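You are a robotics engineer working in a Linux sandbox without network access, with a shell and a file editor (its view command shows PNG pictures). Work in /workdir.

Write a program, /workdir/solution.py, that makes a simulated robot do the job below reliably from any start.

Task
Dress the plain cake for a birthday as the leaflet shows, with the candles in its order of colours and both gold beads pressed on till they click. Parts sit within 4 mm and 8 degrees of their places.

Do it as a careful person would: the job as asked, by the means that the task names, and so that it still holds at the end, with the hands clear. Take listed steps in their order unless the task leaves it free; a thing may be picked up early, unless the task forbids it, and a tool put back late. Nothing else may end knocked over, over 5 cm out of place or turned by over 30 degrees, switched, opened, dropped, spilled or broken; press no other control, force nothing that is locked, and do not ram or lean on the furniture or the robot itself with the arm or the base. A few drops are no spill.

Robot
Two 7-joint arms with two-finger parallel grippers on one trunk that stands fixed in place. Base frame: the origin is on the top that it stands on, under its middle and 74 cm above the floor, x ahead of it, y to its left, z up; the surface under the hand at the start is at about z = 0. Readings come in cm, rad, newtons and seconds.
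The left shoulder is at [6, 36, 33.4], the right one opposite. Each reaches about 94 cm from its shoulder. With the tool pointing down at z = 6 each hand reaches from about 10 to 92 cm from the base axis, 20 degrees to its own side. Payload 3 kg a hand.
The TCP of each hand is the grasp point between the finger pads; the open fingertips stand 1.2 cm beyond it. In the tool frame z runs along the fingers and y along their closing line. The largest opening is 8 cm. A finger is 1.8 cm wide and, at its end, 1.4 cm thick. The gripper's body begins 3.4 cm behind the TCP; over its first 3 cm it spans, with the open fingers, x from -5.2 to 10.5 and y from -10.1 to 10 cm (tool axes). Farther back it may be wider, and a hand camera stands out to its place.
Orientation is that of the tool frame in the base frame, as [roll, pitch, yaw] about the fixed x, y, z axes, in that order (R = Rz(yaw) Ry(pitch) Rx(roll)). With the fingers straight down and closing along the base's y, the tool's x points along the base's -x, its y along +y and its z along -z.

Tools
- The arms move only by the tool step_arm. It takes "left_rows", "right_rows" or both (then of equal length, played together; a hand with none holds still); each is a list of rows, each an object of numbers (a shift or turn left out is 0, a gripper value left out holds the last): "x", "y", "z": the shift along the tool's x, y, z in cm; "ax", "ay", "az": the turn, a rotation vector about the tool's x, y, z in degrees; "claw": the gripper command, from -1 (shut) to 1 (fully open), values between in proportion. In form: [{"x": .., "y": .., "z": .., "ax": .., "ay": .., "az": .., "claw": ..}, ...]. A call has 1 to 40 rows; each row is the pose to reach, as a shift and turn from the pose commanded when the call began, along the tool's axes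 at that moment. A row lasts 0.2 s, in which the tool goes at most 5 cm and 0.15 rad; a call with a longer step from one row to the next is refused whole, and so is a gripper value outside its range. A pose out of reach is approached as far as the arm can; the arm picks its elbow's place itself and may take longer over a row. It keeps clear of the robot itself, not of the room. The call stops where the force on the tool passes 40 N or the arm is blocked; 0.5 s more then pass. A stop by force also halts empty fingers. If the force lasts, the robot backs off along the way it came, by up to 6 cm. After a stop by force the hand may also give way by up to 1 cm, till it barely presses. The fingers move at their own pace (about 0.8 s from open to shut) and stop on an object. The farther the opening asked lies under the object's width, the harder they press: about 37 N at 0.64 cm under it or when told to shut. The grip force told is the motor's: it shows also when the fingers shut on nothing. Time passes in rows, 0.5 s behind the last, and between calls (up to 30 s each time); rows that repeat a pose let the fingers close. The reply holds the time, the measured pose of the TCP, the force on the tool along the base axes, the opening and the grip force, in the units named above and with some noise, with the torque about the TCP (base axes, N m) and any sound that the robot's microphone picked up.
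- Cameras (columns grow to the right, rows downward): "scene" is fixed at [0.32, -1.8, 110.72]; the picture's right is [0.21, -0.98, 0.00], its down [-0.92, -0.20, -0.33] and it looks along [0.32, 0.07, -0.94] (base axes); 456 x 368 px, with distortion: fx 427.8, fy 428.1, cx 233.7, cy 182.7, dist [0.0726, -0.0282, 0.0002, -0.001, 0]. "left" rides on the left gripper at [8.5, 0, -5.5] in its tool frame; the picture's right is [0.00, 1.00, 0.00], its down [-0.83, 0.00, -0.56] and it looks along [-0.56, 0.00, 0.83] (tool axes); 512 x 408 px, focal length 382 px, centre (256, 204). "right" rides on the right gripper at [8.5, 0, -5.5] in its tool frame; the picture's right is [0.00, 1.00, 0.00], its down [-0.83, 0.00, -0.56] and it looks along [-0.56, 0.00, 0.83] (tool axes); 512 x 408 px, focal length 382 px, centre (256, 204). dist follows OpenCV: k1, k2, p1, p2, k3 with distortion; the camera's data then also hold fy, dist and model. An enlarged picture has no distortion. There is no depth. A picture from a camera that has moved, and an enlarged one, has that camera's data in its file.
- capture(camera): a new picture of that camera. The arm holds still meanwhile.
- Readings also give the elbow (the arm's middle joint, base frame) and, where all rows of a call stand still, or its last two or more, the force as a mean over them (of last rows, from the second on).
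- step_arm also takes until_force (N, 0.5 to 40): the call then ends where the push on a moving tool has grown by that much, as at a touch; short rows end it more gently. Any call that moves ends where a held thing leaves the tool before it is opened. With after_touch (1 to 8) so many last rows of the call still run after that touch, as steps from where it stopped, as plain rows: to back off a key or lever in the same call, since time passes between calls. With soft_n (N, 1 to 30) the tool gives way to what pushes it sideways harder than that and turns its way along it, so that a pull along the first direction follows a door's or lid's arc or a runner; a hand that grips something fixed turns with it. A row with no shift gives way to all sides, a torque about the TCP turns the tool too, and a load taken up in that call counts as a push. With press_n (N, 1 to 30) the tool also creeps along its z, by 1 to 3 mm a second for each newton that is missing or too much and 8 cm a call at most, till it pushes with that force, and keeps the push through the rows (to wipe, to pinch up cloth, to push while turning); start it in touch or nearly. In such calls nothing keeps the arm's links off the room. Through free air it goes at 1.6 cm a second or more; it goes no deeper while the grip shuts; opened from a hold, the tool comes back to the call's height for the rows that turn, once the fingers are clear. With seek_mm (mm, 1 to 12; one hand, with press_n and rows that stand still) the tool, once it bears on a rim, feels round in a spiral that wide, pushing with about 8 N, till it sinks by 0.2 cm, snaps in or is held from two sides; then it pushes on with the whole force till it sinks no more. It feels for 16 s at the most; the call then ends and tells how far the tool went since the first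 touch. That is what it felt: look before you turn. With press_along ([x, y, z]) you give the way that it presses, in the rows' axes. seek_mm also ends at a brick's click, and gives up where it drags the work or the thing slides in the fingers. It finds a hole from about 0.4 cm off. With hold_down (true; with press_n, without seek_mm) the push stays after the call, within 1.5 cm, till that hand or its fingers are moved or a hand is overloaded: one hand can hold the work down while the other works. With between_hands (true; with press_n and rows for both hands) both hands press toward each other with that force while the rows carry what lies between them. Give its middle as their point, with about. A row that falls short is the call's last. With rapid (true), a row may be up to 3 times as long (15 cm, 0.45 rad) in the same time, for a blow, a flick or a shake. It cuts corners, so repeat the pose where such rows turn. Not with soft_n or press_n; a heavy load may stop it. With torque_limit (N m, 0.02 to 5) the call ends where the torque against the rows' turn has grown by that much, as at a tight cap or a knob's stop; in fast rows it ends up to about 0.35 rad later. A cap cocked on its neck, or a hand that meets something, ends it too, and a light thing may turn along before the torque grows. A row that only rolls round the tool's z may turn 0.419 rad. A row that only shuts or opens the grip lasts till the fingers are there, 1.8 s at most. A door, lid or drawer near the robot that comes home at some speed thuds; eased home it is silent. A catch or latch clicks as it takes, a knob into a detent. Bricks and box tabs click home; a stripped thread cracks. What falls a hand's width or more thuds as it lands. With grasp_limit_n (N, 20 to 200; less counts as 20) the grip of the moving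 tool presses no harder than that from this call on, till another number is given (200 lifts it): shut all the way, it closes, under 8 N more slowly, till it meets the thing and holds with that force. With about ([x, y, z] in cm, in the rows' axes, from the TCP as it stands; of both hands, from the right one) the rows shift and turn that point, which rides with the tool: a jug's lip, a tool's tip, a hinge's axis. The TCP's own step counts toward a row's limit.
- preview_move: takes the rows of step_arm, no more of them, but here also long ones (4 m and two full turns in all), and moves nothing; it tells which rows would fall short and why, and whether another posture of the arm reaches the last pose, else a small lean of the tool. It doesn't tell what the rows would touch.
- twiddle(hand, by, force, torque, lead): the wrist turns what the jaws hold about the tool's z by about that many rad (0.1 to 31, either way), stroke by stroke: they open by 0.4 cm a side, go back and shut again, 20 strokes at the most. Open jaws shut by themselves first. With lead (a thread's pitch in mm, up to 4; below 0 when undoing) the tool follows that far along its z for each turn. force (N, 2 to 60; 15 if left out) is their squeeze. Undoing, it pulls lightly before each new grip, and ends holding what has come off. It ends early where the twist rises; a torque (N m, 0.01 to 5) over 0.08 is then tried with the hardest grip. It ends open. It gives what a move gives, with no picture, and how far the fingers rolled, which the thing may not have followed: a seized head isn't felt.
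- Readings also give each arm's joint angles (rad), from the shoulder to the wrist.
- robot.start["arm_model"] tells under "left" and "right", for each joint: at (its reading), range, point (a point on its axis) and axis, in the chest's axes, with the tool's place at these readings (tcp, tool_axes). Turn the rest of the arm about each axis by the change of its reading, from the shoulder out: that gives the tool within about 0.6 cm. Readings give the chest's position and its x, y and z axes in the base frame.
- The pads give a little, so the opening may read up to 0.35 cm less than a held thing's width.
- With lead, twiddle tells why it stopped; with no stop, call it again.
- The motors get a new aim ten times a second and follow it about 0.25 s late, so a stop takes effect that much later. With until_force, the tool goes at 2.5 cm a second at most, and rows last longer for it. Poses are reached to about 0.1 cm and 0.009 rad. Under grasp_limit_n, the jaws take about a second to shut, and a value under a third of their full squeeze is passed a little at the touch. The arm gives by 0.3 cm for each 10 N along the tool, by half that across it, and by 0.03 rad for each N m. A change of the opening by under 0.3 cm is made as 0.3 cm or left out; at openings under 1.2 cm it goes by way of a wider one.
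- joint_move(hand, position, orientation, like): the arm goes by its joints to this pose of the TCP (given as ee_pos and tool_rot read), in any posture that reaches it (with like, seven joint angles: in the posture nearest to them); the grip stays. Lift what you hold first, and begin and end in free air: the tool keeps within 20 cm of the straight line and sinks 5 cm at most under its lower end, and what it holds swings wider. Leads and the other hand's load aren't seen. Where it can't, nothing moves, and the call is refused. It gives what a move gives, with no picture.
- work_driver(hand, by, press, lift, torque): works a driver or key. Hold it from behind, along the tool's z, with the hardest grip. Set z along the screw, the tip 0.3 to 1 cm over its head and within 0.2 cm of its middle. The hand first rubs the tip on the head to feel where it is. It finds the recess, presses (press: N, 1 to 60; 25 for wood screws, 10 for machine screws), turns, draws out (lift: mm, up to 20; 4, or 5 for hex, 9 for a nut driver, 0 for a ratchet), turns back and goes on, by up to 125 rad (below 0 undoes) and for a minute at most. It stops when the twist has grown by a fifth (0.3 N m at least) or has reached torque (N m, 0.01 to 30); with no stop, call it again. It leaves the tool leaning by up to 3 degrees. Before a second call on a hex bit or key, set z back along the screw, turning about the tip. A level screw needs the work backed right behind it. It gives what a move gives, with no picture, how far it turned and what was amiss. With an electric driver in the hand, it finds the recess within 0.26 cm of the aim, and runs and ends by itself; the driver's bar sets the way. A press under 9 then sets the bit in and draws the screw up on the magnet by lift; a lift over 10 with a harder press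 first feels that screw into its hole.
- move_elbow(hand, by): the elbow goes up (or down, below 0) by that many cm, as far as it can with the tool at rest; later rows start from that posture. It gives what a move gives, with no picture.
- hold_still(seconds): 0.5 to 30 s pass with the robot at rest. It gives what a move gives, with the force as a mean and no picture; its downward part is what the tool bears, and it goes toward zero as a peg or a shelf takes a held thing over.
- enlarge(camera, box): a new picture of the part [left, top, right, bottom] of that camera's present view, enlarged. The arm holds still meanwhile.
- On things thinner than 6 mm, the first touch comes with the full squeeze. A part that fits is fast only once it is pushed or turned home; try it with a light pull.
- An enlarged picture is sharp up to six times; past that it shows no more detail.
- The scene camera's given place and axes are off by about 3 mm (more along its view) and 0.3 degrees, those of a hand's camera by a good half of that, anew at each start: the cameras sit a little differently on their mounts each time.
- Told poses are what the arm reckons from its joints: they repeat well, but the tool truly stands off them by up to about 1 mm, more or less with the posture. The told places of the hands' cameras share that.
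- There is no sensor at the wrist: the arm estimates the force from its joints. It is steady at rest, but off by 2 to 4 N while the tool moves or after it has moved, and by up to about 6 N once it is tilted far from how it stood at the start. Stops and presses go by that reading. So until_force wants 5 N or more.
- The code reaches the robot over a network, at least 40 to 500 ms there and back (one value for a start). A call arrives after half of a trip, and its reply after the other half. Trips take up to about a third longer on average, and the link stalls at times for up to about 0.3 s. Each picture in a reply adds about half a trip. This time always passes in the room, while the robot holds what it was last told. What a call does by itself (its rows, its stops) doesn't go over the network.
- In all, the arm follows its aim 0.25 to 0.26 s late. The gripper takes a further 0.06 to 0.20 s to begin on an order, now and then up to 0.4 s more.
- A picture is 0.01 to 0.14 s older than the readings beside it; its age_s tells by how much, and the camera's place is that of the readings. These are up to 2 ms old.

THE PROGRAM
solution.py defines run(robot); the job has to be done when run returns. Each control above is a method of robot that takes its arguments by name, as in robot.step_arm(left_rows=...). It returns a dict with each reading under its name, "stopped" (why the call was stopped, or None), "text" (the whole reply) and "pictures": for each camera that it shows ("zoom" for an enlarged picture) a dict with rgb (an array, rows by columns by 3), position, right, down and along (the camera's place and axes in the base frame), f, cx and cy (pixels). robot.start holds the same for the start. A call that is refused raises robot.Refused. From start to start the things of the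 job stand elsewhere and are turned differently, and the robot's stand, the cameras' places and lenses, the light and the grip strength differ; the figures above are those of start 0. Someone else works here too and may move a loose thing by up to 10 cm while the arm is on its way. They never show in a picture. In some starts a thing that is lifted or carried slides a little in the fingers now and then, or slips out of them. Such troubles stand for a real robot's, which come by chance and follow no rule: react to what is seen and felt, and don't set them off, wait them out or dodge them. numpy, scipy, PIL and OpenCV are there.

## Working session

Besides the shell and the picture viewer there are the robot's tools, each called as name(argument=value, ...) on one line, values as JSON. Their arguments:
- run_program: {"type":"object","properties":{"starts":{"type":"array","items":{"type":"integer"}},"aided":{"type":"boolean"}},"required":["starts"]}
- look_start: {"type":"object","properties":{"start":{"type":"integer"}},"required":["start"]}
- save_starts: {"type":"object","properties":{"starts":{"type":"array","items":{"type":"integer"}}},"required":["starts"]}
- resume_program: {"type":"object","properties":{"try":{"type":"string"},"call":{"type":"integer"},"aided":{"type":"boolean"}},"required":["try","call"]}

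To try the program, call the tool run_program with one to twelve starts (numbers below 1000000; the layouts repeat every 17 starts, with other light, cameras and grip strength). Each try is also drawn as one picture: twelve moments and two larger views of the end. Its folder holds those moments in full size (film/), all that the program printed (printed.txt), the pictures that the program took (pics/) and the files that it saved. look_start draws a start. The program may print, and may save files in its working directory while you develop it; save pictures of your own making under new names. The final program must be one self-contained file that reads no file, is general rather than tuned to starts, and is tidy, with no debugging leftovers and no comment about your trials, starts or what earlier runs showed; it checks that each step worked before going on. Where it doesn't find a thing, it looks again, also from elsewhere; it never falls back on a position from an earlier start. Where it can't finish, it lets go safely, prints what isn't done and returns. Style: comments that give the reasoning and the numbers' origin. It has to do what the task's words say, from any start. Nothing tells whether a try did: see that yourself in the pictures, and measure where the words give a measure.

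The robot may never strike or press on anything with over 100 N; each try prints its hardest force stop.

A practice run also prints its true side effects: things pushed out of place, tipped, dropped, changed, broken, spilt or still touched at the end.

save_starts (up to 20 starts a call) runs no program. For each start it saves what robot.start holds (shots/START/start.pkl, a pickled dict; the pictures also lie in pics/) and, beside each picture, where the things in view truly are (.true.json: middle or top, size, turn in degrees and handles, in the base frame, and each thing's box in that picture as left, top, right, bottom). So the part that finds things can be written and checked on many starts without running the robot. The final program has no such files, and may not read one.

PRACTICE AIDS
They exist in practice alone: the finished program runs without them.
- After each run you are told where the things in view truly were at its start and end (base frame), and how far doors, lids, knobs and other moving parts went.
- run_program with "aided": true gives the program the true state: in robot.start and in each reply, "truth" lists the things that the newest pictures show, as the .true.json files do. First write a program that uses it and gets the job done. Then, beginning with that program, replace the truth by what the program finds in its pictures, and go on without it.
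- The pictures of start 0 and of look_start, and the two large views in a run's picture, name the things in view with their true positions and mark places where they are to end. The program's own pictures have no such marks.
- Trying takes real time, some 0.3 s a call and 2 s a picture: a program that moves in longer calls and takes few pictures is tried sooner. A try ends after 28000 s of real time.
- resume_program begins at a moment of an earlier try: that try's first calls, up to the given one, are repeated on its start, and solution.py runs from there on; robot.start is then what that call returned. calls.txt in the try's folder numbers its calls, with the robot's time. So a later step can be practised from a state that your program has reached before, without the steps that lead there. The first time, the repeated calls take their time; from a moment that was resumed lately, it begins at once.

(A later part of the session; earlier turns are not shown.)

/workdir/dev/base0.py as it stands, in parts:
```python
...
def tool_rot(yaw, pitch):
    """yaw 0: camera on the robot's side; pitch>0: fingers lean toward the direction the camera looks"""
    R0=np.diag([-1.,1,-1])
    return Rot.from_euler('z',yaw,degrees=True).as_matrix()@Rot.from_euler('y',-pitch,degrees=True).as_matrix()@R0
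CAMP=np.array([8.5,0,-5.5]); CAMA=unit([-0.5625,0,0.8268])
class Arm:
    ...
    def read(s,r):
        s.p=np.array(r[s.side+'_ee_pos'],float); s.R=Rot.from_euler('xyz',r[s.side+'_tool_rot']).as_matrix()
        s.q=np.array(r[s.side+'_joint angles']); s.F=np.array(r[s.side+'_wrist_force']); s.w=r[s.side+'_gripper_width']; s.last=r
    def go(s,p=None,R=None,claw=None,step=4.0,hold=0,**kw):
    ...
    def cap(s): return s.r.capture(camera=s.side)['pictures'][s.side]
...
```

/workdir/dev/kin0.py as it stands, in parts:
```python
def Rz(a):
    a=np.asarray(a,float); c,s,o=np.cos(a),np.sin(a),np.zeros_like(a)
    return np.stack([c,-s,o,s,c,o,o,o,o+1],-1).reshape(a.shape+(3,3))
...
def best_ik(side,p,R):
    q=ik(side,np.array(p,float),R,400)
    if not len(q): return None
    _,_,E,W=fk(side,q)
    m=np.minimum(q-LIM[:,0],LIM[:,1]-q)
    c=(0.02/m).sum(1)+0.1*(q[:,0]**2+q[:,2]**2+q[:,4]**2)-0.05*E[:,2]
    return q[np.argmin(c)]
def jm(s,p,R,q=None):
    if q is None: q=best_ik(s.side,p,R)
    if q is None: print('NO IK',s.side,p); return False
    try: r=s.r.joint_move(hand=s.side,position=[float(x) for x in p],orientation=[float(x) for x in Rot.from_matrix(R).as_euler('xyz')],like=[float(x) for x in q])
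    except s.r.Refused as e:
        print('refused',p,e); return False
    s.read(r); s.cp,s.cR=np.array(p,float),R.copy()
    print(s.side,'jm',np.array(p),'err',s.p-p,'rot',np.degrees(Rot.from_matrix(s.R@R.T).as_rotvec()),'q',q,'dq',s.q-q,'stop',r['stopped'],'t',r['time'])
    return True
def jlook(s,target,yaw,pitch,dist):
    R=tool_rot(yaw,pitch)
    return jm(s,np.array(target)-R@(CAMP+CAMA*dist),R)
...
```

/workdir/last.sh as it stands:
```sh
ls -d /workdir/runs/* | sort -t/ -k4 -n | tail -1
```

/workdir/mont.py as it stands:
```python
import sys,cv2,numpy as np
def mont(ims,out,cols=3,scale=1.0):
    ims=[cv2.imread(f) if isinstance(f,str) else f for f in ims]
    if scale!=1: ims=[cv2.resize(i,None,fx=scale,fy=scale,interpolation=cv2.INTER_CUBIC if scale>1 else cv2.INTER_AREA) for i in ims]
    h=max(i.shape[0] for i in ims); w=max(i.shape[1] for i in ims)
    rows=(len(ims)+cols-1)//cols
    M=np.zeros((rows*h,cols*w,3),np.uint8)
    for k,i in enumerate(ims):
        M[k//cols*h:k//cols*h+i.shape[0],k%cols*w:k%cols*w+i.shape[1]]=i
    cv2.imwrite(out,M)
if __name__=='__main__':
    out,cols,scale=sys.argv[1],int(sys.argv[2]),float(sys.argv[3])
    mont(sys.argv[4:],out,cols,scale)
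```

View /workdir/v/a.png

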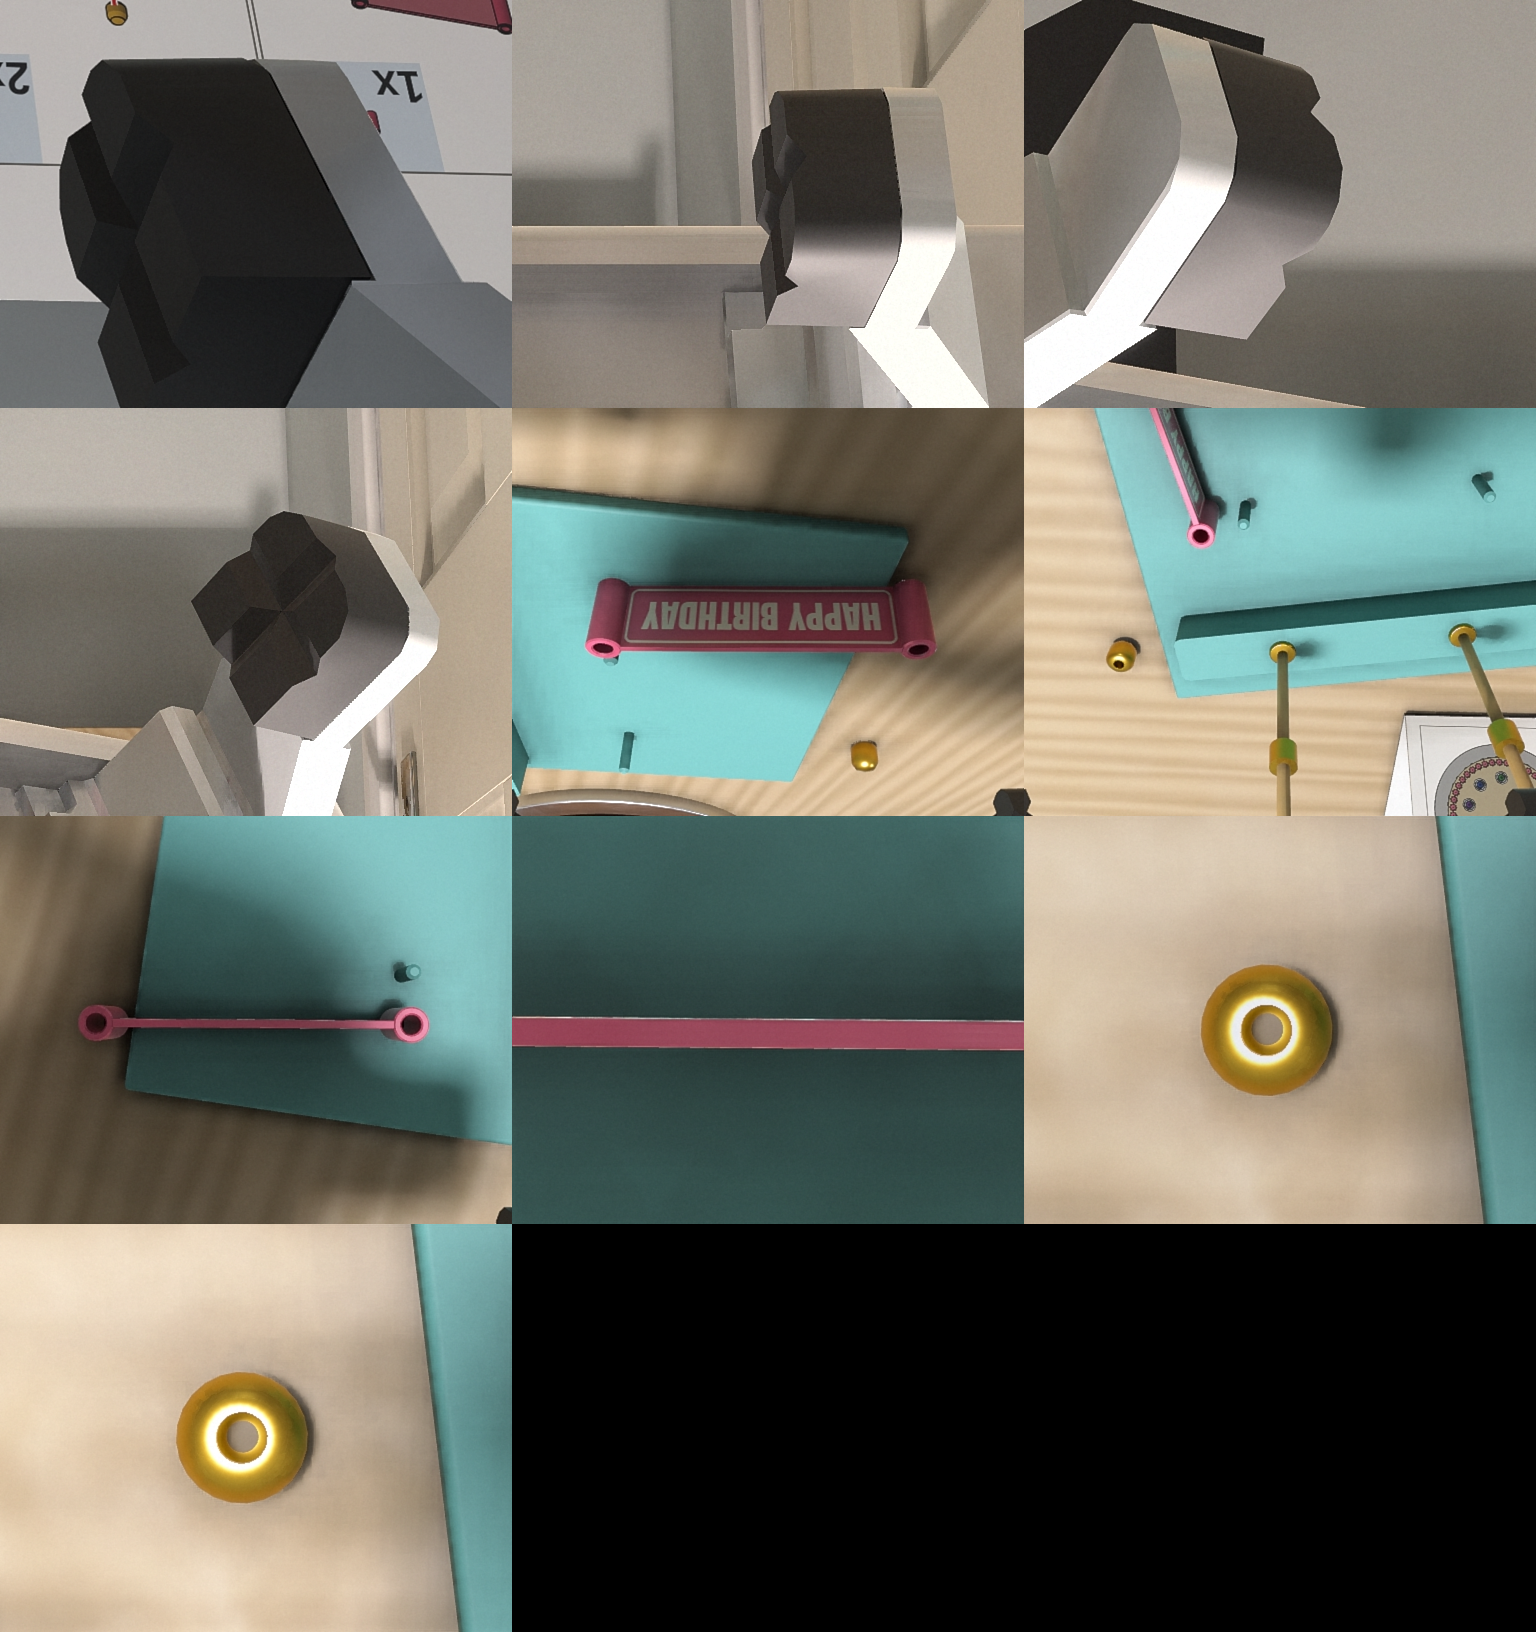

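```bash
cd /workdir; cat > dev/util.py <<'EOF'
import numpy as np, cv2, json, glob, pickle, sys, os
sys.path.insert(0,'/workdir')
from mont import mont
np.set_printoptions(precision=3, suppress=True, linewidth=150)
def load(f):
    d=json.load(open(f[:-4]+'.json')); d={k:(np.array(v) if isinstance(v,list) else v) for k,v in d.items()}
    d['rgb']=cv2.imread(f)[:,:,::-1].copy(); return d
def proj(pic,P):
    d=np.asarray(P)-pic['position']; z=d@pic['along']
    return np.stack([pic['cx']+pic['f']*(d@pic['right'])/z,pic['cy']+pic['f']*(d@pic['down'])/z],-1)
def ray(pic,uv):
    uv=np.asarray(uv,float)
    d=((uv[...,0:1]-pic['cx'])*pic['right']+(uv[...,1:2]-pic['cy'])*pic['down'])/pic['f']+pic['along']
    return d/np.linalg.norm(d,axis=-1,keepdims=True)
def onz(pic,uv,z):
    d=ray(pic,uv); return pic['position']+d*((z-pic['position'][2])/d[...,2:3])
def lastrun():
    return sorted(glob.glob('/workdir/runs/*'),key=lambda s:int(os.path.basename(s).split('_')[0]))[-1]
EOF
cat > dev/t.py <<'EOF'
from util import *
pts=[]
for f in ['runs/004_start0/pics/042_left.png','runs/004_start0/pics/046_left.png','runs/003_start0/pics/007_zoom.png','runs/005_start0/pics/024_right.png']:
    p=load(f); lab=cv2.cvtColor(p['rgb'],cv2.COLOR_RGB2LAB)
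    m=(lab[...,1]>148).astype(np.uint8)
    cs,h=cv2.findContours(m,cv2.RETR_CCOMP,cv2.CHAIN_APPROX_NONE)
    out=[]
    for c,hh in zip(cs,h[0]):
        if hh[3]<0 and hh[2]>=0 and 20<len(c)<130:
            P=onz(p,c[:,0]+0.5,7.2)[:,:2]; (x,y),(a,b),_=cv2.fitEllipse(P.astype(np.float32))
            (u,v),_,_=cv2.fitEllipse(c)
            a0=np.radians(179); d=np.array([x-33.9,y-4]); l=np.array([[np.cos(a0),-np.sin(a0)],[np.sin(a0),np.cos(a0)]])@d
            if abs(a-b)<0.4: print(f[-12:],l,np.hypot(*l).round(2),np.degrees(np.arctan2(l[0],-l[1])).round(1),round(a,2),round(b,2))
EOF
cd /workdir; PYTHONPATH=dev python3 dev/t.py
```

```text
Traceback (most recent call last):
  File "/workdir/dev/t.py", line 1, in <module>
    from util import *
  File "/workdir/dev/util.py", line 1, in <module>
    import numpy as np, cv2, json, glob, pickle, sys, os
ModuleNotFoundError: No module named 'cv2'
```

```bash
cd /workdir; echo $PYTHONPATH; python3 dev/t.py
```

```text
042_left.png [6.212 3.866] 7.32 121.9 1.64 1.65
042_left.png [-6.368 -1.583] 6.56 -76.0 1.67 1.71
042_left.png [ 6.143 -1.707] 6.38 74.5 1.67 1.69
042_left.png [-4.056 -5.043] 6.47 -38.8 1.59 1.63
042_left.png [ 3.769 -5.079] 6.32 36.6 1.7 1.71
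042_left.png [-0.14  -6.372] 6.37 -1.3 1.68 1.72
046_left.png [6.082 4.71 ] 7.69 127.8 1.56 1.64
046_left.png [-4.31  -4.216] 6.03 -45.6 1.5 1.66
046_left.png [ 5.98  -0.891] 6.05 81.5 1.62 1.7
046_left.png [-0.373 -5.564] 5.58 -3.8 1.56 1.64
046_left.png [ 3.608 -4.257] 5.58 40.3 1.58 1.66
007_zoom.png [5.964 3.82 ] 7.08 122.6 1.56 1.59
007_zoom.png [ 5.901 -1.539] 6.1 75.4 1.58 1.59
007_zoom.png [ 3.64  -4.797] 6.02 37.2 1.57 1.59
007_zoom.png [-0.132 -6.048] 6.05 -1.3 1.57 1.6
007_zoom.png [-3.901 -4.776] 6.17 -39.2 1.59 1.59
007_zoom.png [-6.163  3.859] 7.27 -122.1 1.57 1.59
007_zoom.png [-6.147 -1.49 ] 6.33 -76.4 1.57 1.58
```

```bash
cd /workdir; cat runs/004_start0/pics/042_left.json; echo; cat runs/004_start0/pics/046_left.json; echo; for z in 7.5 7.8; do sed "s/,7.2)/,$z)/" dev/t.py > dev/t2.py; python3 dev/t2.py | head -11; done
```

```text
{"position": [34.16, 2.54, 28.89], "right": [0.9495, 0.1976, -0.2435], "down": [0.1461, -0.9658, -0.2142], "along": [-0.2774, 0.1678, -0.946], "f": 381.5, "cx": 256.0, "cy": 204.0, "age_s": 0.099}
{"position": [27.5, 28.17, 24.07], "right": [0.9515, 0.1962, -0.2372], "down": [0.3057, -0.6921, 0.6539], "along": [-0.0359, -0.6946, -0.7184], "f": 381.5, "cx": 256.0, "cy": 204.0, "age_s": 0.095}
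042_left.png [6.123 3.833] 7.22 122.0 1.62 1.63
042_left.png [-6.283 -1.541] 6.47 -76.2 1.65 1.69
042_left.png [ 6.055 -1.663] 6.28 74.6 1.65 1.66
042_left.png [-4.003 -4.953] 6.37 -38.9 1.57 1.61
042_left.png [ 3.714 -4.988] 6.22 36.7 1.67 1.69
042_left.png [-0.141 -6.264] 6.27 -1.3 1.66 1.7
046_left.png [6.08  4.195] 7.39 124.6 1.53 1.61
046_left.png [-4.127 -4.573] 6.16 -42.1 1.47 1.63
046_left.png [ 5.979 -1.307] 6.12 77.7 1.59 1.67
046_left.png [-0.26  -5.897] 5.9 -2.5 1.53 1.61
046_left.png [ 3.65  -4.613] 5.88 38.4 1.55 1.63
042_left.png [6.034 3.799] 7.13 122.2 1.59 1.6
042_left.png [-6.199 -1.498] 6.38 -76.4 1.63 1.66
042_left.png [ 5.967 -1.619] 6.18 74.8 1.62 1.64
042_left.png [-3.95  -4.863] 6.27 -39.1 1.55 1.58
042_left.png [ 3.659 -4.898] 6.11 36.8 1.65 1.67
042_left.png [-0.143 -6.156] 6.16 -1.3 1.63 1.67
046_left.png [6.078 3.679] 7.11 121.2 1.5 1.58
046_left.png [-3.945 -4.93 ] 6.31 -38.7 1.44 1.6
046_left.png [ 5.979 -1.723] 6.22 73.9 1.57 1.64
046_left.png [-0.147 -6.229] 6.23 -1.4 1.51 1.58
046_left.png [ 3.692 -4.969] 6.19 36.6 1.52 1.61
```

```bash
cd /workdir; cat >> dev/kin0.py <<'EOF'
def proj(pic,P):
    d=np.asarray(P)-pic['position']; z=d@pic['along']
    return np.stack([pic['cx']+pic['f']*(d@pic['right'])/z,pic['cy']+pic['f']*(d@pic['down'])/z],-1)
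def zat(s,P,k):
    d=s.R.T@(np.asarray(P)-s.p)-CAMP; dn=np.array([-CAMA[2],0,CAMA[0]]); z=d@CAMA
    u=np.clip(256+381.5*d[1]/z,256/k,512-256/k); v=np.clip(204+381.5*(d@dn)/z,204/k,408-204/k)
    r=s.r.enlarge(camera=s.side,box=[int(u-256/k),int(v-204/k),int(u+256/k),int(v+204/k)])
    s.truth=r.get('truth'); return r['pictures']['zoom']
Arm.zat=zat
def tr(robot,name,near=None):
    T=robot.capture(camera='scene')['truth']
    T=T['things'] if isinstance(T,dict) else T
    for t in T:
        if name in t['name']: print('   TRUTH',t['name'],t['centre'],t.get('yaw'),t.get('tilt'))
def ptr(s,name):
    T=s.truth; T=T['things'] if isinstance(T,dict) else T
    for t in T:
        if name in t['name']: print('   TRUTH',t['name'],t['centre'],t.get('yaw'),t.get('tilt'),'tool',s.p)
Arm.ptr=ptr
def up(d): return np.array([0,0,d*1.0])
def cake_pt(x,y,z=7.8,c=(33.9,4.0),yaw=-179):
    return np.array([c[0],c[1],z])+Rz(np.radians(yaw))@np.array([x,y,0.])
EOF
cat dev/base0.py dev/kin0.py > solution.py; cat >> solution.py <<'EOF'
def run(robot):
    L=Arm(robot,'left'); Rr=Arm(robot,'right')
    Rr.jm([42,-30,42],tool_rot(0,0)); L.jm([42,35,42],tool_rot(0,0))
    L.jlook([34,0,16],-90,45,32)
    for k,(src,dst) in enumerate([([43.3,-19.6],cake_pt(-6,3.8)),([44.6,-29.6],cake_pt(6,3.8))]):
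        R=tool_rot(90 if k else 90,0)
        Rr.jm(src+[22],R); Rr.go(claw=-0.4,hold=4); Rr.go(src+[13.6],step=2)
        Rr.go(claw=-1,hold=5,grasp_limit_n=25); Rr.go(src+[17],step=1,hold=2); Rr.go(src+[27],hold=2)
        Rr.jm(dst+up(12.7+3),R); Rr.cap(); Rr.zat(Rr.p-up(11),3); Rr.ptr('pole')
        if k==0:
            L.zat(Rr.p-up(11),4); L.zat(Rr.p-up(3),4)
        Rr.go(dst+up(12.7+0.3),hold=2); L.zat(dst+up(1),6)
        for j in range(5):
            r=Rr.go(Rr.cp-up(0.55),step=0.3,hold=2,until_force=6)
            if r['stopped']: print(r['text']); break
        L.zat(dst+up(1),6); L.ptr('pole')
        Rr.go(claw=-0.4,hold=4); Rr.go(Rr.cp+up(8))
        L.zat(dst+up(10),4); L.ptr('pole')
    R=tool_rot(15,0)
    Rr.jm([31.2,-35.1,14],R); Rr.go([31.2,-35.1,3.2],step=2); Rr.go(claw=-1,hold=5); Rr.go([31.2,-35.1,14]); Rr.cap(); 
    Rr.jm([36,-25,30],tool_rot(15,0))
    Rr.jm(cake_pt(0,3.8,7.8+12.7+2.4+2),tool_rot(1,0)); Rr.cap(); L.zat(Rr.p-up(2),1.8); L.ptr('banner')
    Rr.go(Rr.cp-up(1.7),hold=2); L.zat(cake_pt(6,3.8,21),6);  L.zat(cake_pt(-6,3.8,21),6)
    for j in range(8):
        r=Rr.go(Rr.cp-up(0.55),step=0.3,hold=2,until_force=6)
        if r['stopped']: print(r['text']); break
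    Rr.go(claw=-0.4,hold=4); Rr.go(Rr.cp+up(8)); L.zat(cake_pt(0,3.8,17),1.8); L.ptr('banner')
EOF
```

```text
(no output)
```

run_program(starts=[0], aided=true)

```text
start 0: the program ran to its end; ended at 92 s after 68 calls; force stops 0; side effects: none; picture: runs/007_start0/film.png
truly, at the start (base frame, cm): iced plain cake middle [33.9, 4.0, 3.8], turned -179.0 degrees; candle holder middle [42.9, 35.9, 1.9], turned -160.0 degrees; red candle middle [38.5, 27.1, 4.4], turned -90.0 degrees; candle holder middle [45.7, 39.6, 2.7], turned -57.0 degrees; yellow candle middle [38.5, 40.3, 4.4], turned -90.0 degrees; candle holder middle [29.2, 48.9, 1.9], turned -16.0 degrees; green candle middle [38.5, 22.7, 4.4], turned -90.0 degrees; candle holder middle [32.0, 24.9, 1.9], turned 97.0 degrees; blue candle middle [38.5, 31.5, 4.4], turned -90.0 degrees; candle holder middle [46.3, 23.3, 2.7], turned -150.0 degrees; purple candle middle [38.5, 35.9, 4.4], turned -90.0 degrees; banner pole middle [43.3, -19.6, 8.4], turned -83.0 degrees; banner pole middle [44.6, -29.6, 8.4], turned -83.0 degrees; birthday banner middle [31.2, -35.1, 2.3], turned 15.0 degrees; pole bead middle [20.5, -20.1, 0.9], turned 62.0 degrees; pole bead middle [46.7, -39.4, 0.9], turned 80.0 degrees
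truly, at the end (base frame, cm): iced plain cake middle [33.9, 4.0, 3.8], turned -179.0 degrees; red candle middle [38.5, 27.1, 4.4], turned -90.0 degrees; candle holder middle [45.7, 39.6, 2.7], turned -57.0 degrees; candle holder middle [29.2, 48.9, 1.9], turned -16.0 degrees; green candle middle [38.5, 22.7, 4.4], turned -90.0 degrees; candle holder middle [32.0, 24.9, 1.9], turned 97.0 degrees; candle holder middle [46.3, 23.3, 2.7], turned -150.0 degrees; banner pole middle [40.0, 0.5, 12.7], turned -81.0 degrees; banner pole middle [27.9, 0.3, 12.7], turned -81.0 degrees; birthday banner middle [31.2, -35.1, 2.3], turned 15.0 degrees; pole bead middle [20.5, -20.1, 0.9], turned 62.0 degrees; pole bead middle [46.7, -39.4, 0.9], turned 80.0 degrees; banner board middle [37.0, -25.4, 1.6], turned -83.0 degrees; candle board middle [34.5, 31.5, 1.6], turned -90.0 degrees; birthday cake leaflet middle [62.3, -0.5, 13.3], turned -92.0 degrees; checked tea towel middle [35.7, 57.4, 2.2], its own corners [[27.4, 64.6, 0.5], [27.4, 51.4, 0.5], [42.9, 50.6, 4.0], [39.9, 64.6, 0.6]], 21% lying open
4.04 21.49 24.09]
right jm [ 31.2 -35.1  14. ] err [0.   0.07 0.  ] rot [ 0.088  0.023 -0.298] q [-1.412  0.21   1.589  2.667  2.708 -0.519 -2.844] dq [-0.003  0.068  0.039  0.017 -0.121 -0.024  0.147] stop None t 67.3
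right go [ 31.2 -35.1   3.2] err [-0.01  0.04 -0.03] rot [ 0.088  0.023 -0.184] F [-1.6 -0.4  2.6] w 2.38 stop None t 69.3
right go [ 31.2 -35.1   3.2] err [ 0.02  0.01 -0.03] rot [ 0.088  0.023 -0.184] F [-1.8  0.1  3.1] w 0.31 stop None t 72.0
right go [ 31.2 -35.1  14. ] err [-0.03  0.03  0.02] rot [ 0.088  0.023 -0.298] F [ 1.5 -0.1 -0.6] w 0.31 stop None t 73.5
refused [36, -25, 30] it found no way there; nothing moved
refused [33.966  0.201 24.9  ] it found no way there; nothing moved
   TRUTH banner pole [40.0, 0.5, 12.7] -81.0 0 tool [34.04 21.49 24.09]
   TRUTH banner pole [27.9, 0.3, 12.7] -81.0 1 tool [34.04 21.49 24.09]
   TRUTH birthday banner [31.2, -35.1, 13.1] 15.0 0 tool [34.04 21.49 24.09]
right go [ 31.2 -35.1  12.3] err [0.01 0.   0.  ] rot [ 0.088  0.023 -0.184] F [ 0.8 -0.2  2.2] w 0.31 stop None t 76.0
right go [ 31.2  -35.1   11.75] err [0.   0.01 0.02] rot [ 0.088  0.023 -0.184] F [ 1.4 -0.5  3.7] w 0.31 stop None t 78.1
right go [ 31.2 -35.1  11.2] err [-0.01  0.01  0.  ] rot [ 0.088  0.023 -0.184] F [ 0.1 -0.3  2.8] w 0.31 stop None t 79.6
right go [ 31.2  -35.1   10.65] err [0.01 0.   0.08] rot [ 0.088  0.023 -0.184] F [1.5 0.6 2.4] w 0.31 stop None t 81.1
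right go [ 31.2 -35.1  10.1] err [ 0.01 -0.03 -0.03] rot [ 0.088  0.023 -0.184] F [1.7 1.6 3.4] w 0.31 stop None t 82.6
right go [ 31.2  -35.1    9.55] err [ 0.05 -0.01 -0.03] rot [ 0.088  0.023 -0.184] F [1.1 0.1 3.1] w 0.31 stop None t 84.1
right go [ 31.2 -35.1   9. ] err [ 0.   -0.04  0.01] rot [ 0.088  0.023 -0.184] F [ 0.7 -0.2  1.8] w 0.31 stop None t 85.6
right go [ 31.2  -35.1    8.45] err [-0.02 -0.05  0.04] rot [ 0.088  0.023 -0.184] F [0.9 1.1 1.6] w 0.31 stop None t 87.1
right go [ 31.2 -35.1   7.9] err [ 0.02 -0.01  0.03] rot [ 0.088  0.023 -0.184] F [-0.3  1.6  0.6] w 0.31 stop None t 88.6
right go [ 31.2 -35.1   7.9] err [ 0.02 -0.01  0.03] rot [ 0.088  0.023 -0.184] F [-0.3  1.6  0.8] w 2.41 stop None t 90.7
right go [ 31.2 -35.1  15.9] err [-0.02  0.01 -0.04] rot [-0.033 -0.009 -0.184] F [-0.3 -0.8  0.9] w 2.41 stop None t 92.0
   TRUTH banner pole [40.0, 0.5, 12.7] -81.0 0 tool [34.04 21.49 24.09]
   TRUTH banner pole [27.9, 0.3, 12.7] -81.0 1 tool [34.04 21.49 24.09]
   TRUTH birthday banner [31.2, -35.1, 2.3] 15.0 0 tool [34.04 21.49 24.09]
```

```bash
cd /workdir; D=$(sh last.sh); P=$D/pics; cut -c1-170 $D/printed.txt | grep -v "^left_\|^right_\|^chest\|joints allow" | sed 's/ q \[.*stop/ stop/'; ls $P | grep png | tr '\n' ' '; python3 mont.py v/a.png 4 0.75 $(ls $P/*.png | tail -n +4)
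```

```text
right jm [ 42 -30  42] err [-0.02 -0.02  0.04] rot [ 0.091 -0.172  0.091] q [ 0.111 -0.618  0.044  2.431  0.026  1.328  0.14 ] dq [ 0.001 -0.003 -0.002  0.002  0.002 -0.0
left jm [42 35 42] err [-0.01  0.02  0.  ] rot [ 0.206  0.057 -0.091] q [ 0.022 -0.633  0.004  2.442  0.003  1.333  0.025] dq [ 0.002  0.001 -0.001 -0.    -0.005  0.     
left jm [34.    21.537 24.102] err [ 0.04  -0.047 -0.012] rot [-0.092 -0.065  0.248] q [-0.163 -0.652  0.311  2.98   1.162  1.114 -2.213] dq [ 0.044  0.006 -0.04   0.005 
right jm [ 43.3 -19.6  22. ] err [-0.01 -0.06 -0.03] rot [ 0.172  0.034 -0.012] q [ 0.28  -0.246  0.139  2.663  0.051  0.723 -1.194] dq [ 0.031  0.    -0.033  0.002 -0.00
right go [ 43.3 -19.6  22. ] err [-0.03  0.02 -0.05] rot [ 0.172  0.034 -0.126] F [ 0.9 -2.   3. ] w 2.35 stop None t 12.6
right go [ 43.3 -19.6  13.6] err [-0.03  0.01  0.02] rot [ 0.172 -0.024 -0.184] F [ 0.6 -0.4  1. ] w 2.35 stop None t 14.2
right go [ 43.3 -19.6  13.6] err [-0.01  0.    0.  ] rot [ 0.229  0.034 -0.069] F [ 0.4 -0.6  0.8] w 0.58 stop None t 16.9
right go [ 43.3 -19.6  17. ] err [-0.03 -0.02 -0.01] rot [ 0.229  0.034 -0.069] F [-1.3  0.6  0.2] w 0.58 stop None t 18.8
right go [ 43.3 -19.6  27. ] err [-0.02  0.   -0.03] rot [ 0.229 -0.024 -0.184] F [-2.4  0.3  2.8] w 0.58 stop None t 20.5
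right jm [39.965  0.305 23.5  ] err [-0.015  0.025 -0.03 ] rot [-0.114 -0.091  0.218] q [ 0.246 -0.021  0.572  2.362  0.016  0.797 -0.764] dq [ 0.056  0.    -0.054  0.001
   TRUTH banner pole [40.0, 0.2, 18.3] -82.0 0 tool [39.95  0.33 23.47]
   TRUTH banner pole [44.6, -29.6, 8.4] -83.0 0 tool [39.95  0.33 23.47]
   TRUTH pole bead [20.5, -20.1, 0.9] 62.0 0 tool [39.95  0.33 23.47]
   TRUTH pole bead [46.7, -39.4, 0.9] 80.0 180 tool [39.95  0.33 23.47]
right go [39.965  0.305 20.8  ] err [-0.015 -0.015 -0.02 ] rot [-0.114 -0.206  0.218] F [-0.7 -0.3  0.3] w 0.58 stop None t 24.7
right go [39.965  0.305 20.25 ] err [ 0.015  0.015 -0.04 ] rot [-0.114 -0.206  0.218] F [ 0.2 -1.3  2.2] w 0.58 stop None t 26.5
right go [39.965  0.305 19.7  ] err [0.015 0.055 0.01 ] rot [ 0.    -0.091  0.218] F [ 0.9 -0.5  3. ] w 0.58 stop None t 28.0
right go [39.965  0.305 19.15 ] err [0.035 0.035 0.03 ] rot [-0.114 -0.091  0.218] F [-0.3 -1.3  3.2] w 0.58 stop None t 29.5
right go [39.965  0.305 18.6  ] err [ 0.015  0.045 -0.02 ] rot [-0.114 -0.091  0.218] F [ 0.5 -0.1  1.1] w 0.58 stop None t 31.0
right go [39.965  0.305 18.05 ] err [-0.005  0.035  0.01 ] rot [-0.114 -0.206  0.218] F [ 1.4 -0.1  2.2] w 0.58 stop None t 32.5
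   TRUTH banner pole [40.0, 0.4, 12.9] -81.0 1 tool [34.04 21.49 24.09]
   TRUTH banner pole [44.6, -29.6, 8.4] -83.0 0 tool [34.04 21.49 24.09]
   TRUTH pole bead [20.5, -20.1, 0.9] 62.0 0 tool [34.04 21.49 24.09]
   TRUTH pole bead [46.7, -39.4, 0.9] 80.0 180 tool [34.04 21.49 24.09]
right go [39.965  0.305 18.05 ] err [-0.005  0.035  0.01 ] rot [-0.114 -0.206  0.218] F [ 1.4 -0.1  2.3] w 2.38 stop None t 34.7
right go [39.965  0.305 26.05 ] err [-0.075 -0.045  0.02 ] rot [-0.114 -0.206  0.103] F [-0.7 -0.7  1.5] w 2.38 stop None t 35.8
   TRUTH banner pole [40.0, 0.5, 12.7] -81.0 0 tool [34.04 21.49 24.09]
   TRUTH banner pole [44.6, -29.6, 8.4] -83.0 0 tool [34.04 21.49 24.09]
   TRUTH pole bead [20.5, -20.1, 0.9] 62.0 0 tool [34.04 21.49 24.09]
   TRUTH pole bead [46.7, -39.4, 0.9] 80.0 180 tool [34.04 21.49 24.09]
right jm [ 44.6 -29.6  22. ] err [-0.04 -0.04 -0.05] rot [-0.    -0.206 -0.069] q [ 0.113 -0.295  0.054  2.713  0.024  0.724 -1.424] dq [ 0.007 -0.    -0.009  0.003 -0.00
right go [ 44.6 -29.6  22. ] err [-0.05  0.02 -0.04] rot [0.115 0.206 0.046] F [0.  1.5 1.7] w 2.38 stop None t 39.5
right go [ 44.6 -29.6  13.6] err [ 0.    0.03 -0.02] rot [0.115 0.206 0.046] F [-0.8  0.8  2.5] w 2.38 stop None t 41.2
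right go [ 44.6 -29.6  13.6] err [-0.01  0.02 -0.02] rot [ 0.115  0.206 -0.069] F [-0.9  0.7  2.5] w 0.58 stop None t 43.9
right go [ 44.6 -29.6  17. ] err [0.   0.03 0.02] rot [ 0.115  0.206 -0.069] F [1.  1.2 2.5] w 0.58 stop None t 45.8
right go [ 44.6 -29.6  27. ] err [-0.03  0.05  0.03] rot [ 0.115  0.206 -0.069] F [ 0.   0.6 -0.7] w 0.58 stop None t 47.5
right jm [27.967  0.096 23.5  ] err [-0.057  0.014 -0.02 ] rot [-0.229  0.092 -0.184] q [ 0.632 -0.249  0.399  2.601  0.137  0.776 -0.649] dq [-0.007  0.001  0.008 -0.002
   TRUTH banner pole [40.0, 0.5, 12.7] -81.0 0 tool [27.91  0.11 23.48]
   TRUTH banner pole [28.0, 0.1, 18.3] -82.0 0 tool [27.91  0.11 23.48]
   TRUTH pole bead [20.5, -20.1, 0.9] 62.0 0 tool [27.91  0.11 23.48]
   TRUTH pole bead [46.7, -39.4, 0.9] 80.0 180 tool [27.91  0.11 23.48]
right go [27.967  0.096 20.8  ] err [-0.057 -0.026  0.   ] rot [-0.286  0.034 -0.184] F [ 0.9 -0.4  1.4] w 0.58 stop None t 51.4
right go [27.967  0.096 20.25 ] err [ 0.003 -0.016 -0.01 ] rot [-0.286  0.034 -0.184] F [2.1 1.9 2.3] w 0.58 stop None t 53.2
right go [27.967  0.096 19.7  ] err [-0.007  0.014 -0.04 ] rot [-0.115  0.034 -0.184] F [0.4 1.1 0.5] w 0.58 stop None t 54.6
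right go [27.967  0.096 19.15 ] err [0.013 0.014 0.06 ] rot [-0.229  0.034 -0.184] F [ 1.1 -0.6  1.1] w 0.58 stop None t 56.1
right go [27.967  0.096 18.6  ] err [ 0.013  0.024 -0.04 ] rot [-0.286  0.034 -0.184] F [ 0.  -0.9  1.1] w 0.58 stop None t 57.6
right go [27.967  0.096 18.05 ] err [-0.007  0.054  0.02 ] rot [-0.286  0.034 -0.184] F [-0.7 -1.5  1.6] w 0.58 stop None t 59.1
   TRUTH banner pole [40.0, 0.5, 12.7] -81.0 0 tool [34.04 21.49 24.09]
   TRUTH banner pole [28.0, 0.2, 12.9] -81.0 1 tool [34.04 21.49 24.09]
   TRUTH pole bead [20.5, -20.1, 0.9] 62.0 0 tool [34.04 21.49 24.09]
   TRUTH pole bead [46.7, -39.4, 0.9] 80.0 180 tool [34.04 21.49 24.09]
right go [27.967  0.096 18.05 ] err [0.003 0.054 0.01 ] rot [ 0.     0.091 -0.184] F [-0.5 -1.1  1.5] w 2.38 stop None t 61.6
right go [27.967  0.096 26.05 ] err [-0.027 -0.036  0.04 ] rot [ 0.115  0.091 -0.183] F [-1.4 -0.5  2.3] w 2.38 stop None t 62.8
   TRUTH banner pole [40.0, 0.5, 12.7] -81.0 0 tool [34.04 21.49 24.09]
   TRUTH banner pole [27.9, 0.3, 12.7] -81.0 1 tool [34.04 21.49 24.09]
   TRUTH pole bead [20.5, -20.1, 0.9] 62.0 0 tool [34.04 21.49 24.09]
   TRUTH pole bead [46.7, -39.4, 0.9] 80.0 180 tool [34.04 21.49 24.09]
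right jm [ 31.2 -35.1  14. ] err [0.   0.07 0.  ] rot [ 0.088  0.023 -0.298] q [-1.412  0.21   1.589  2.667  2.708 -0.519 -2.844] dq [-0.003  0.068  0.039  0.017 -0.121 -
right go [ 31.2 -35.1   3.2] err [-0.01  0.04 -0.03] rot [ 0.088  0.023 -0.184] F [-1.6 -0.4  2.6] w 2.38 stop None t 69.3
right go [ 31.2 -35.1   3.2] err [ 0.02  0.01 -0.03] rot [ 0.088  0.023 -0.184] F [-1.8  0.1  3.1] w 0.31 stop None t 72.0
right go [ 31.2 -35.1  14. ] err [-0.03  0.03  0.02] rot [ 0.088  0.023 -0.298] F [ 1.5 -0.1 -0.6] w 0.31 stop None t 73.5
refused [36, -25, 30] it found no way there; nothing moved
refused [33.966  0.201 24.9  ] it found no way there; nothing moved
   TRUTH banner pole [40.0, 0.5, 12.7] -81.0 0 tool [34.04 21.49 24.09]
   TRUTH banner pole [27.9, 0.3, 12.7] -81.0 1 tool [34.04 21.49 24.09]
   TRUTH birthday banner [31.2, -35.1, 13.1] 15.0 0 tool [34.04 21.49 24.09]
right go [ 31.2 -35.1  12.3] err [0.01 0.   0.  ] rot [ 0.088  0.023 -0.184] F [ 0.8 -0.2  2.2] w 0.31 stop None t 76.0
right go [ 31.2  -35.1   11.75] err [0.   0.01 0.02] rot [ 0.088  0.023 -0.184] F [ 1.4 -0.5  3.7] w 0.31 stop None t 78.1
right go [ 31.2 -35.1  11.2] err [-0.01  0.01  0.  ] rot [ 0.088  0.023 -0.184] F [ 0.1 -0.3  2.8] w 0.31 stop None t 79.6
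right go [ 31.2  -35.1   10.65] err [0.01 0.   0.08] rot [ 0.088  0.023 -0.184] F [1.5 0.6 2.4] w 0.31 stop None t 81.1
right go [ 31.2 -35.1  10.1] err [ 0.01 -0.03 -0.03] rot [ 0.088  0.023 -0.184] F [1.7 1.6 3.4] w 0.31 stop None t 82.6
right go [ 31.2  -35.1    9.55] err [ 0.05 -0.01 -0.03] rot [ 0.088  0.023 -0.184] F [1.1 0.1 3.1] w 0.31 stop None t 84.1
right go [ 31.2 -35.1   9. ] err [ 0.   -0.04  0.01] rot [ 0.088  0.023 -0.184] F [ 0.7 -0.2  1.8] w 0.31 stop None t 85.6
right go [ 31.2  -35.1    8.45] err [-0.02 -0.05  0.04] rot [ 0.088  0.023 -0.184] F [0.9 1.1 1.6] w 0.31 stop None t 87.1
right go [ 31.2 -35.1   7.9] err [ 0.02 -0.01  0.03] rot [ 0.088  0.023 -0.184] F [-0.3  1.6  0.6] w 0.31 stop None t 88.6
right go [ 31.2 -35.1   7.9] err [ 0.02 -0.01  0.03] rot [ 0.088  0.023 -0.184] F [-0.3  1.6  0.8] w 2.41 stop None t 90.7
right go [ 31.2 -35.1  15.9] err [-0.02  0.01 -0.04] rot [-0.033 -0.009 -0.184] F [-0.3 -0.8  0.9] w 2.41 stop None t 92.0
   TRUTH banner pole [40.0, 0.5, 12.7] -81.0 0 tool [34.04 21.49 24.09]
   TRUTH banner pole [27.9, 0.3, 12.7] -81.0 1 tool [34.04 21.49 24.09]
   TRUTH birthday banner [31.2, -35.1, 2.3] 15.0 0 tool [34.04 21.49 24.09]
000_left.png 000_right.png 000_scene.png 014_right.png 015_zoom.png 016_zoom.png 017_zoom.png 019_zoom.png 027_zoom.png 030_zoom.png 041_right.png 042_zoom.png 044_zoom.png 051_zoom.png 055_zoom.png 062_right.png 065_right.png 066_zoom.png 068_zoom.png 069_zoom.png 083_zoom.png 
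```

View /workdir/v/a.png

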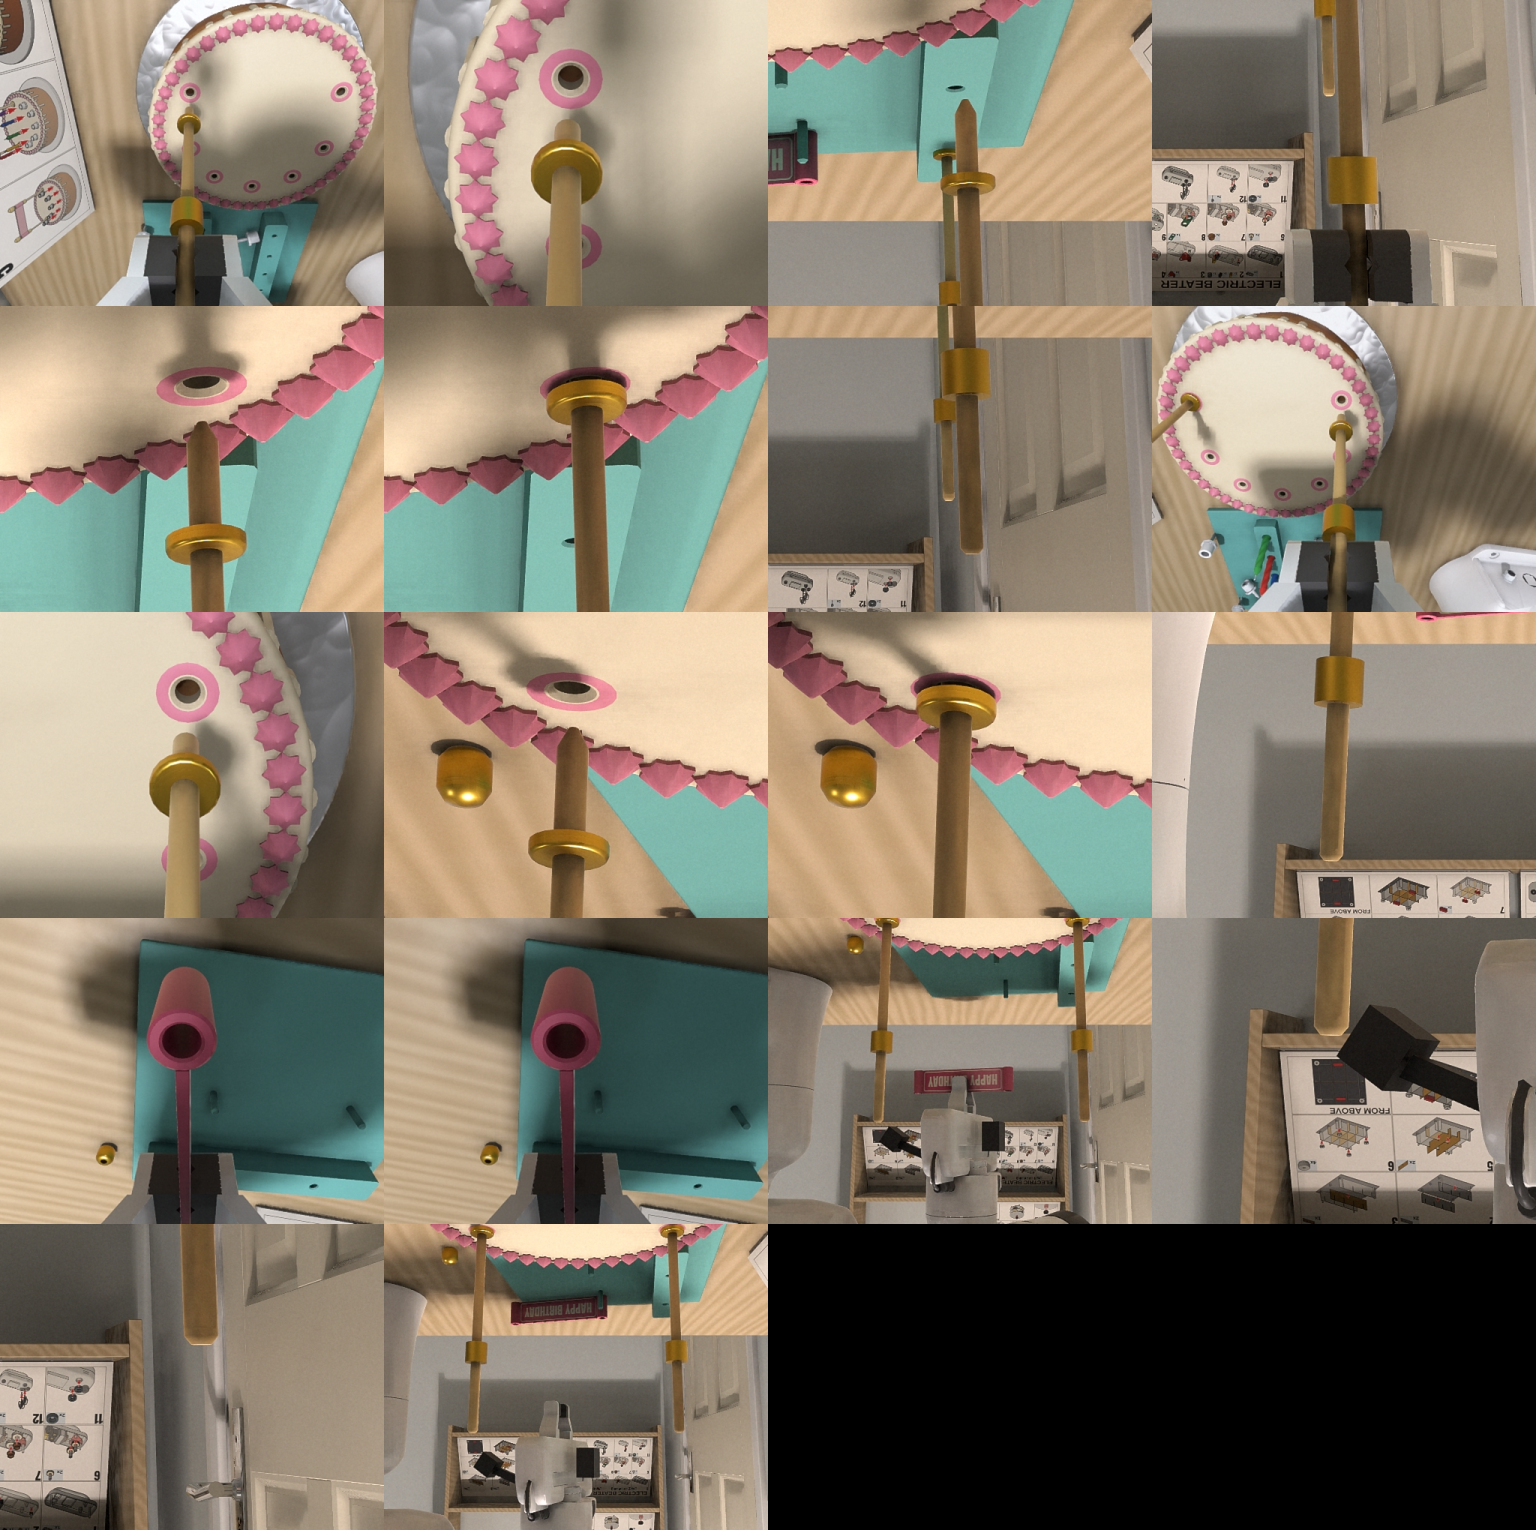

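```bash
cd /workdir; grep -n "" runs/007_start0/calls.txt | sed -n 44,52p; python3 - <<'EOF'
import re
s=open('/workdir/dev/kin0.py').read()
s=s.replace("    if not len(q): return None\n","    q=q[(abs(q[:,2])<1.3)&(abs(q[:,4])<2.2)]\n    if not len(q): return None\n")
s=s.replace("if q is None: print('NO IK',s.side,p); return False","if q is None: raise RuntimeError('NO IK %s %s'%(s.side,p))")
s=s.replace("print('refused',p,e); return False","raise")
s=re.sub(r"    print\(s.side,'jm'.*\n","    if r['stopped']: print('jm stop',r['stopped'])\n",s)
s=s.replace("        if name in t['name']: print('   TRUTH',t['name'],t['centre'],t.get('yaw'),t.get('tilt'),'tool',s.p)","        if name in t['name'] and (near is None or np.linalg.norm(np.array(t['centre'])-near)<3.5): print('   TRUTH',t['name'],t['centre'],t.get('yaw'),t.get('tilt'))").replace("def ptr(s,name):","def ptr(s,name,near=None):")
open('/workdir/dev/kin0.py','w').write(s)
s=open('/workdir/dev/base0.py').read()
s=re.sub(r"        print\(s.side,'go'.*\n","        snd=[l for l in r['text'].split('\\\\n') if not l.startswith(('left','right','chest','time'))]\n        if kw or snd or np.linalg.norm(s.p-p)>0.15: print(s.side[0],'go',p,'err',s.p-p,'F',s.F,'w',s.w,r[s.side+'_grasp_force'],snd)\n",s)
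open('/workdir/dev/base0.py','w').write(s)
EOF
cat dev/base0.py dev/kin0.py > solution.py; cat >> solution.py <<'EOF'
def run(robot):
    L=Arm(robot,'left'); Rr=Arm(robot,'right')
    R=tool_rot(15,-20)
    Rr.jm([33,-30,28],R)
    Rr.jm([31.2,-35.1,14],R); Rr.go([31.2,-35.1,3.0],step=2); Rr.go(claw=-1,hold=5,grasp_limit_n=25); Rr.go([31.2,-35.1,14]); Rr.cap(); 
    Rr.jm([36,-25,30],R)
    top=20.2; c=np.array([33.95,0.38,0])
    Rr.jm(c+up(top+2.2+2),tool_rot(1,-20)); Rr.cap(); L.zat(Rr.p-up(2),1.8); L.ptr('banner')
    Rr.go(Rr.cp-up(1.7),hold=2); L.zat(cake_pt(6,3.8,20.5),6);  L.zat(cake_pt(-6,3.8,20.5),6)
    for j in range(5):
        r=Rr.go(Rr.cp-up(0.8),step=0.3,hold=2,until_force=6)
        if r['stopped']: break
    Rr.go(claw=-0.2,hold=4); Rr.go(Rr.cp+up(8)); L.zat(cake_pt(0,3.8,17),1.8); L.ptr('banner')
    # upright bead
    R=tool_rot(90,0)
    Rr.jm([20.5,-20.1,28],tool_rot(90,-30))
    R=tool_rot(60,-20)
    b=np.array([20.5,-20.1,1.55])
    Rr.jm(b+up(8),R); Rr.go(b,step=2); Rr.go(claw=-1,hold=5,grasp_limit_n=35); Rr.go(b+up(8)); Rr.cap(); Rr.zat(Rr.p,3); Rr.ptr('bead',Rr.p); print(Rr.p)
    Rr.jm([24,-18,28],R)
    t=np.array([27.9,0.35,top+1.55])
    Rr.jm(t+up(2),R); Rr.cap(); Rr.go(t+up(0.3),hold=2); L.zat(t-up(1),6); L.ptr('bead',t)
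    for j in range(8):
        r=Rr.go(Rr.cp-up(0.3),step=0.1,hold=3,until_force=25)
        if j%2: L.zat(t-up(1),6); L.ptr('bead',t)
        if r['stopped']: break
    Rr.go(claw=-0.2,hold=4); Rr.go(Rr.cp+up(8)); L.zat(t-up(1),6); L.ptr('bead',t)
EOF
```

```text
44:44 62.8 s step_arm
45:45 63.0 s enlarge
46:46 67.3 s joint_move
47:47 69.3 s step_arm
48:48 72.0 s step_arm
49:49 73.5 s step_arm
50:50 73.7 s capture
51:51 74.3 s capture
52:52 74.6 s enlarge
```

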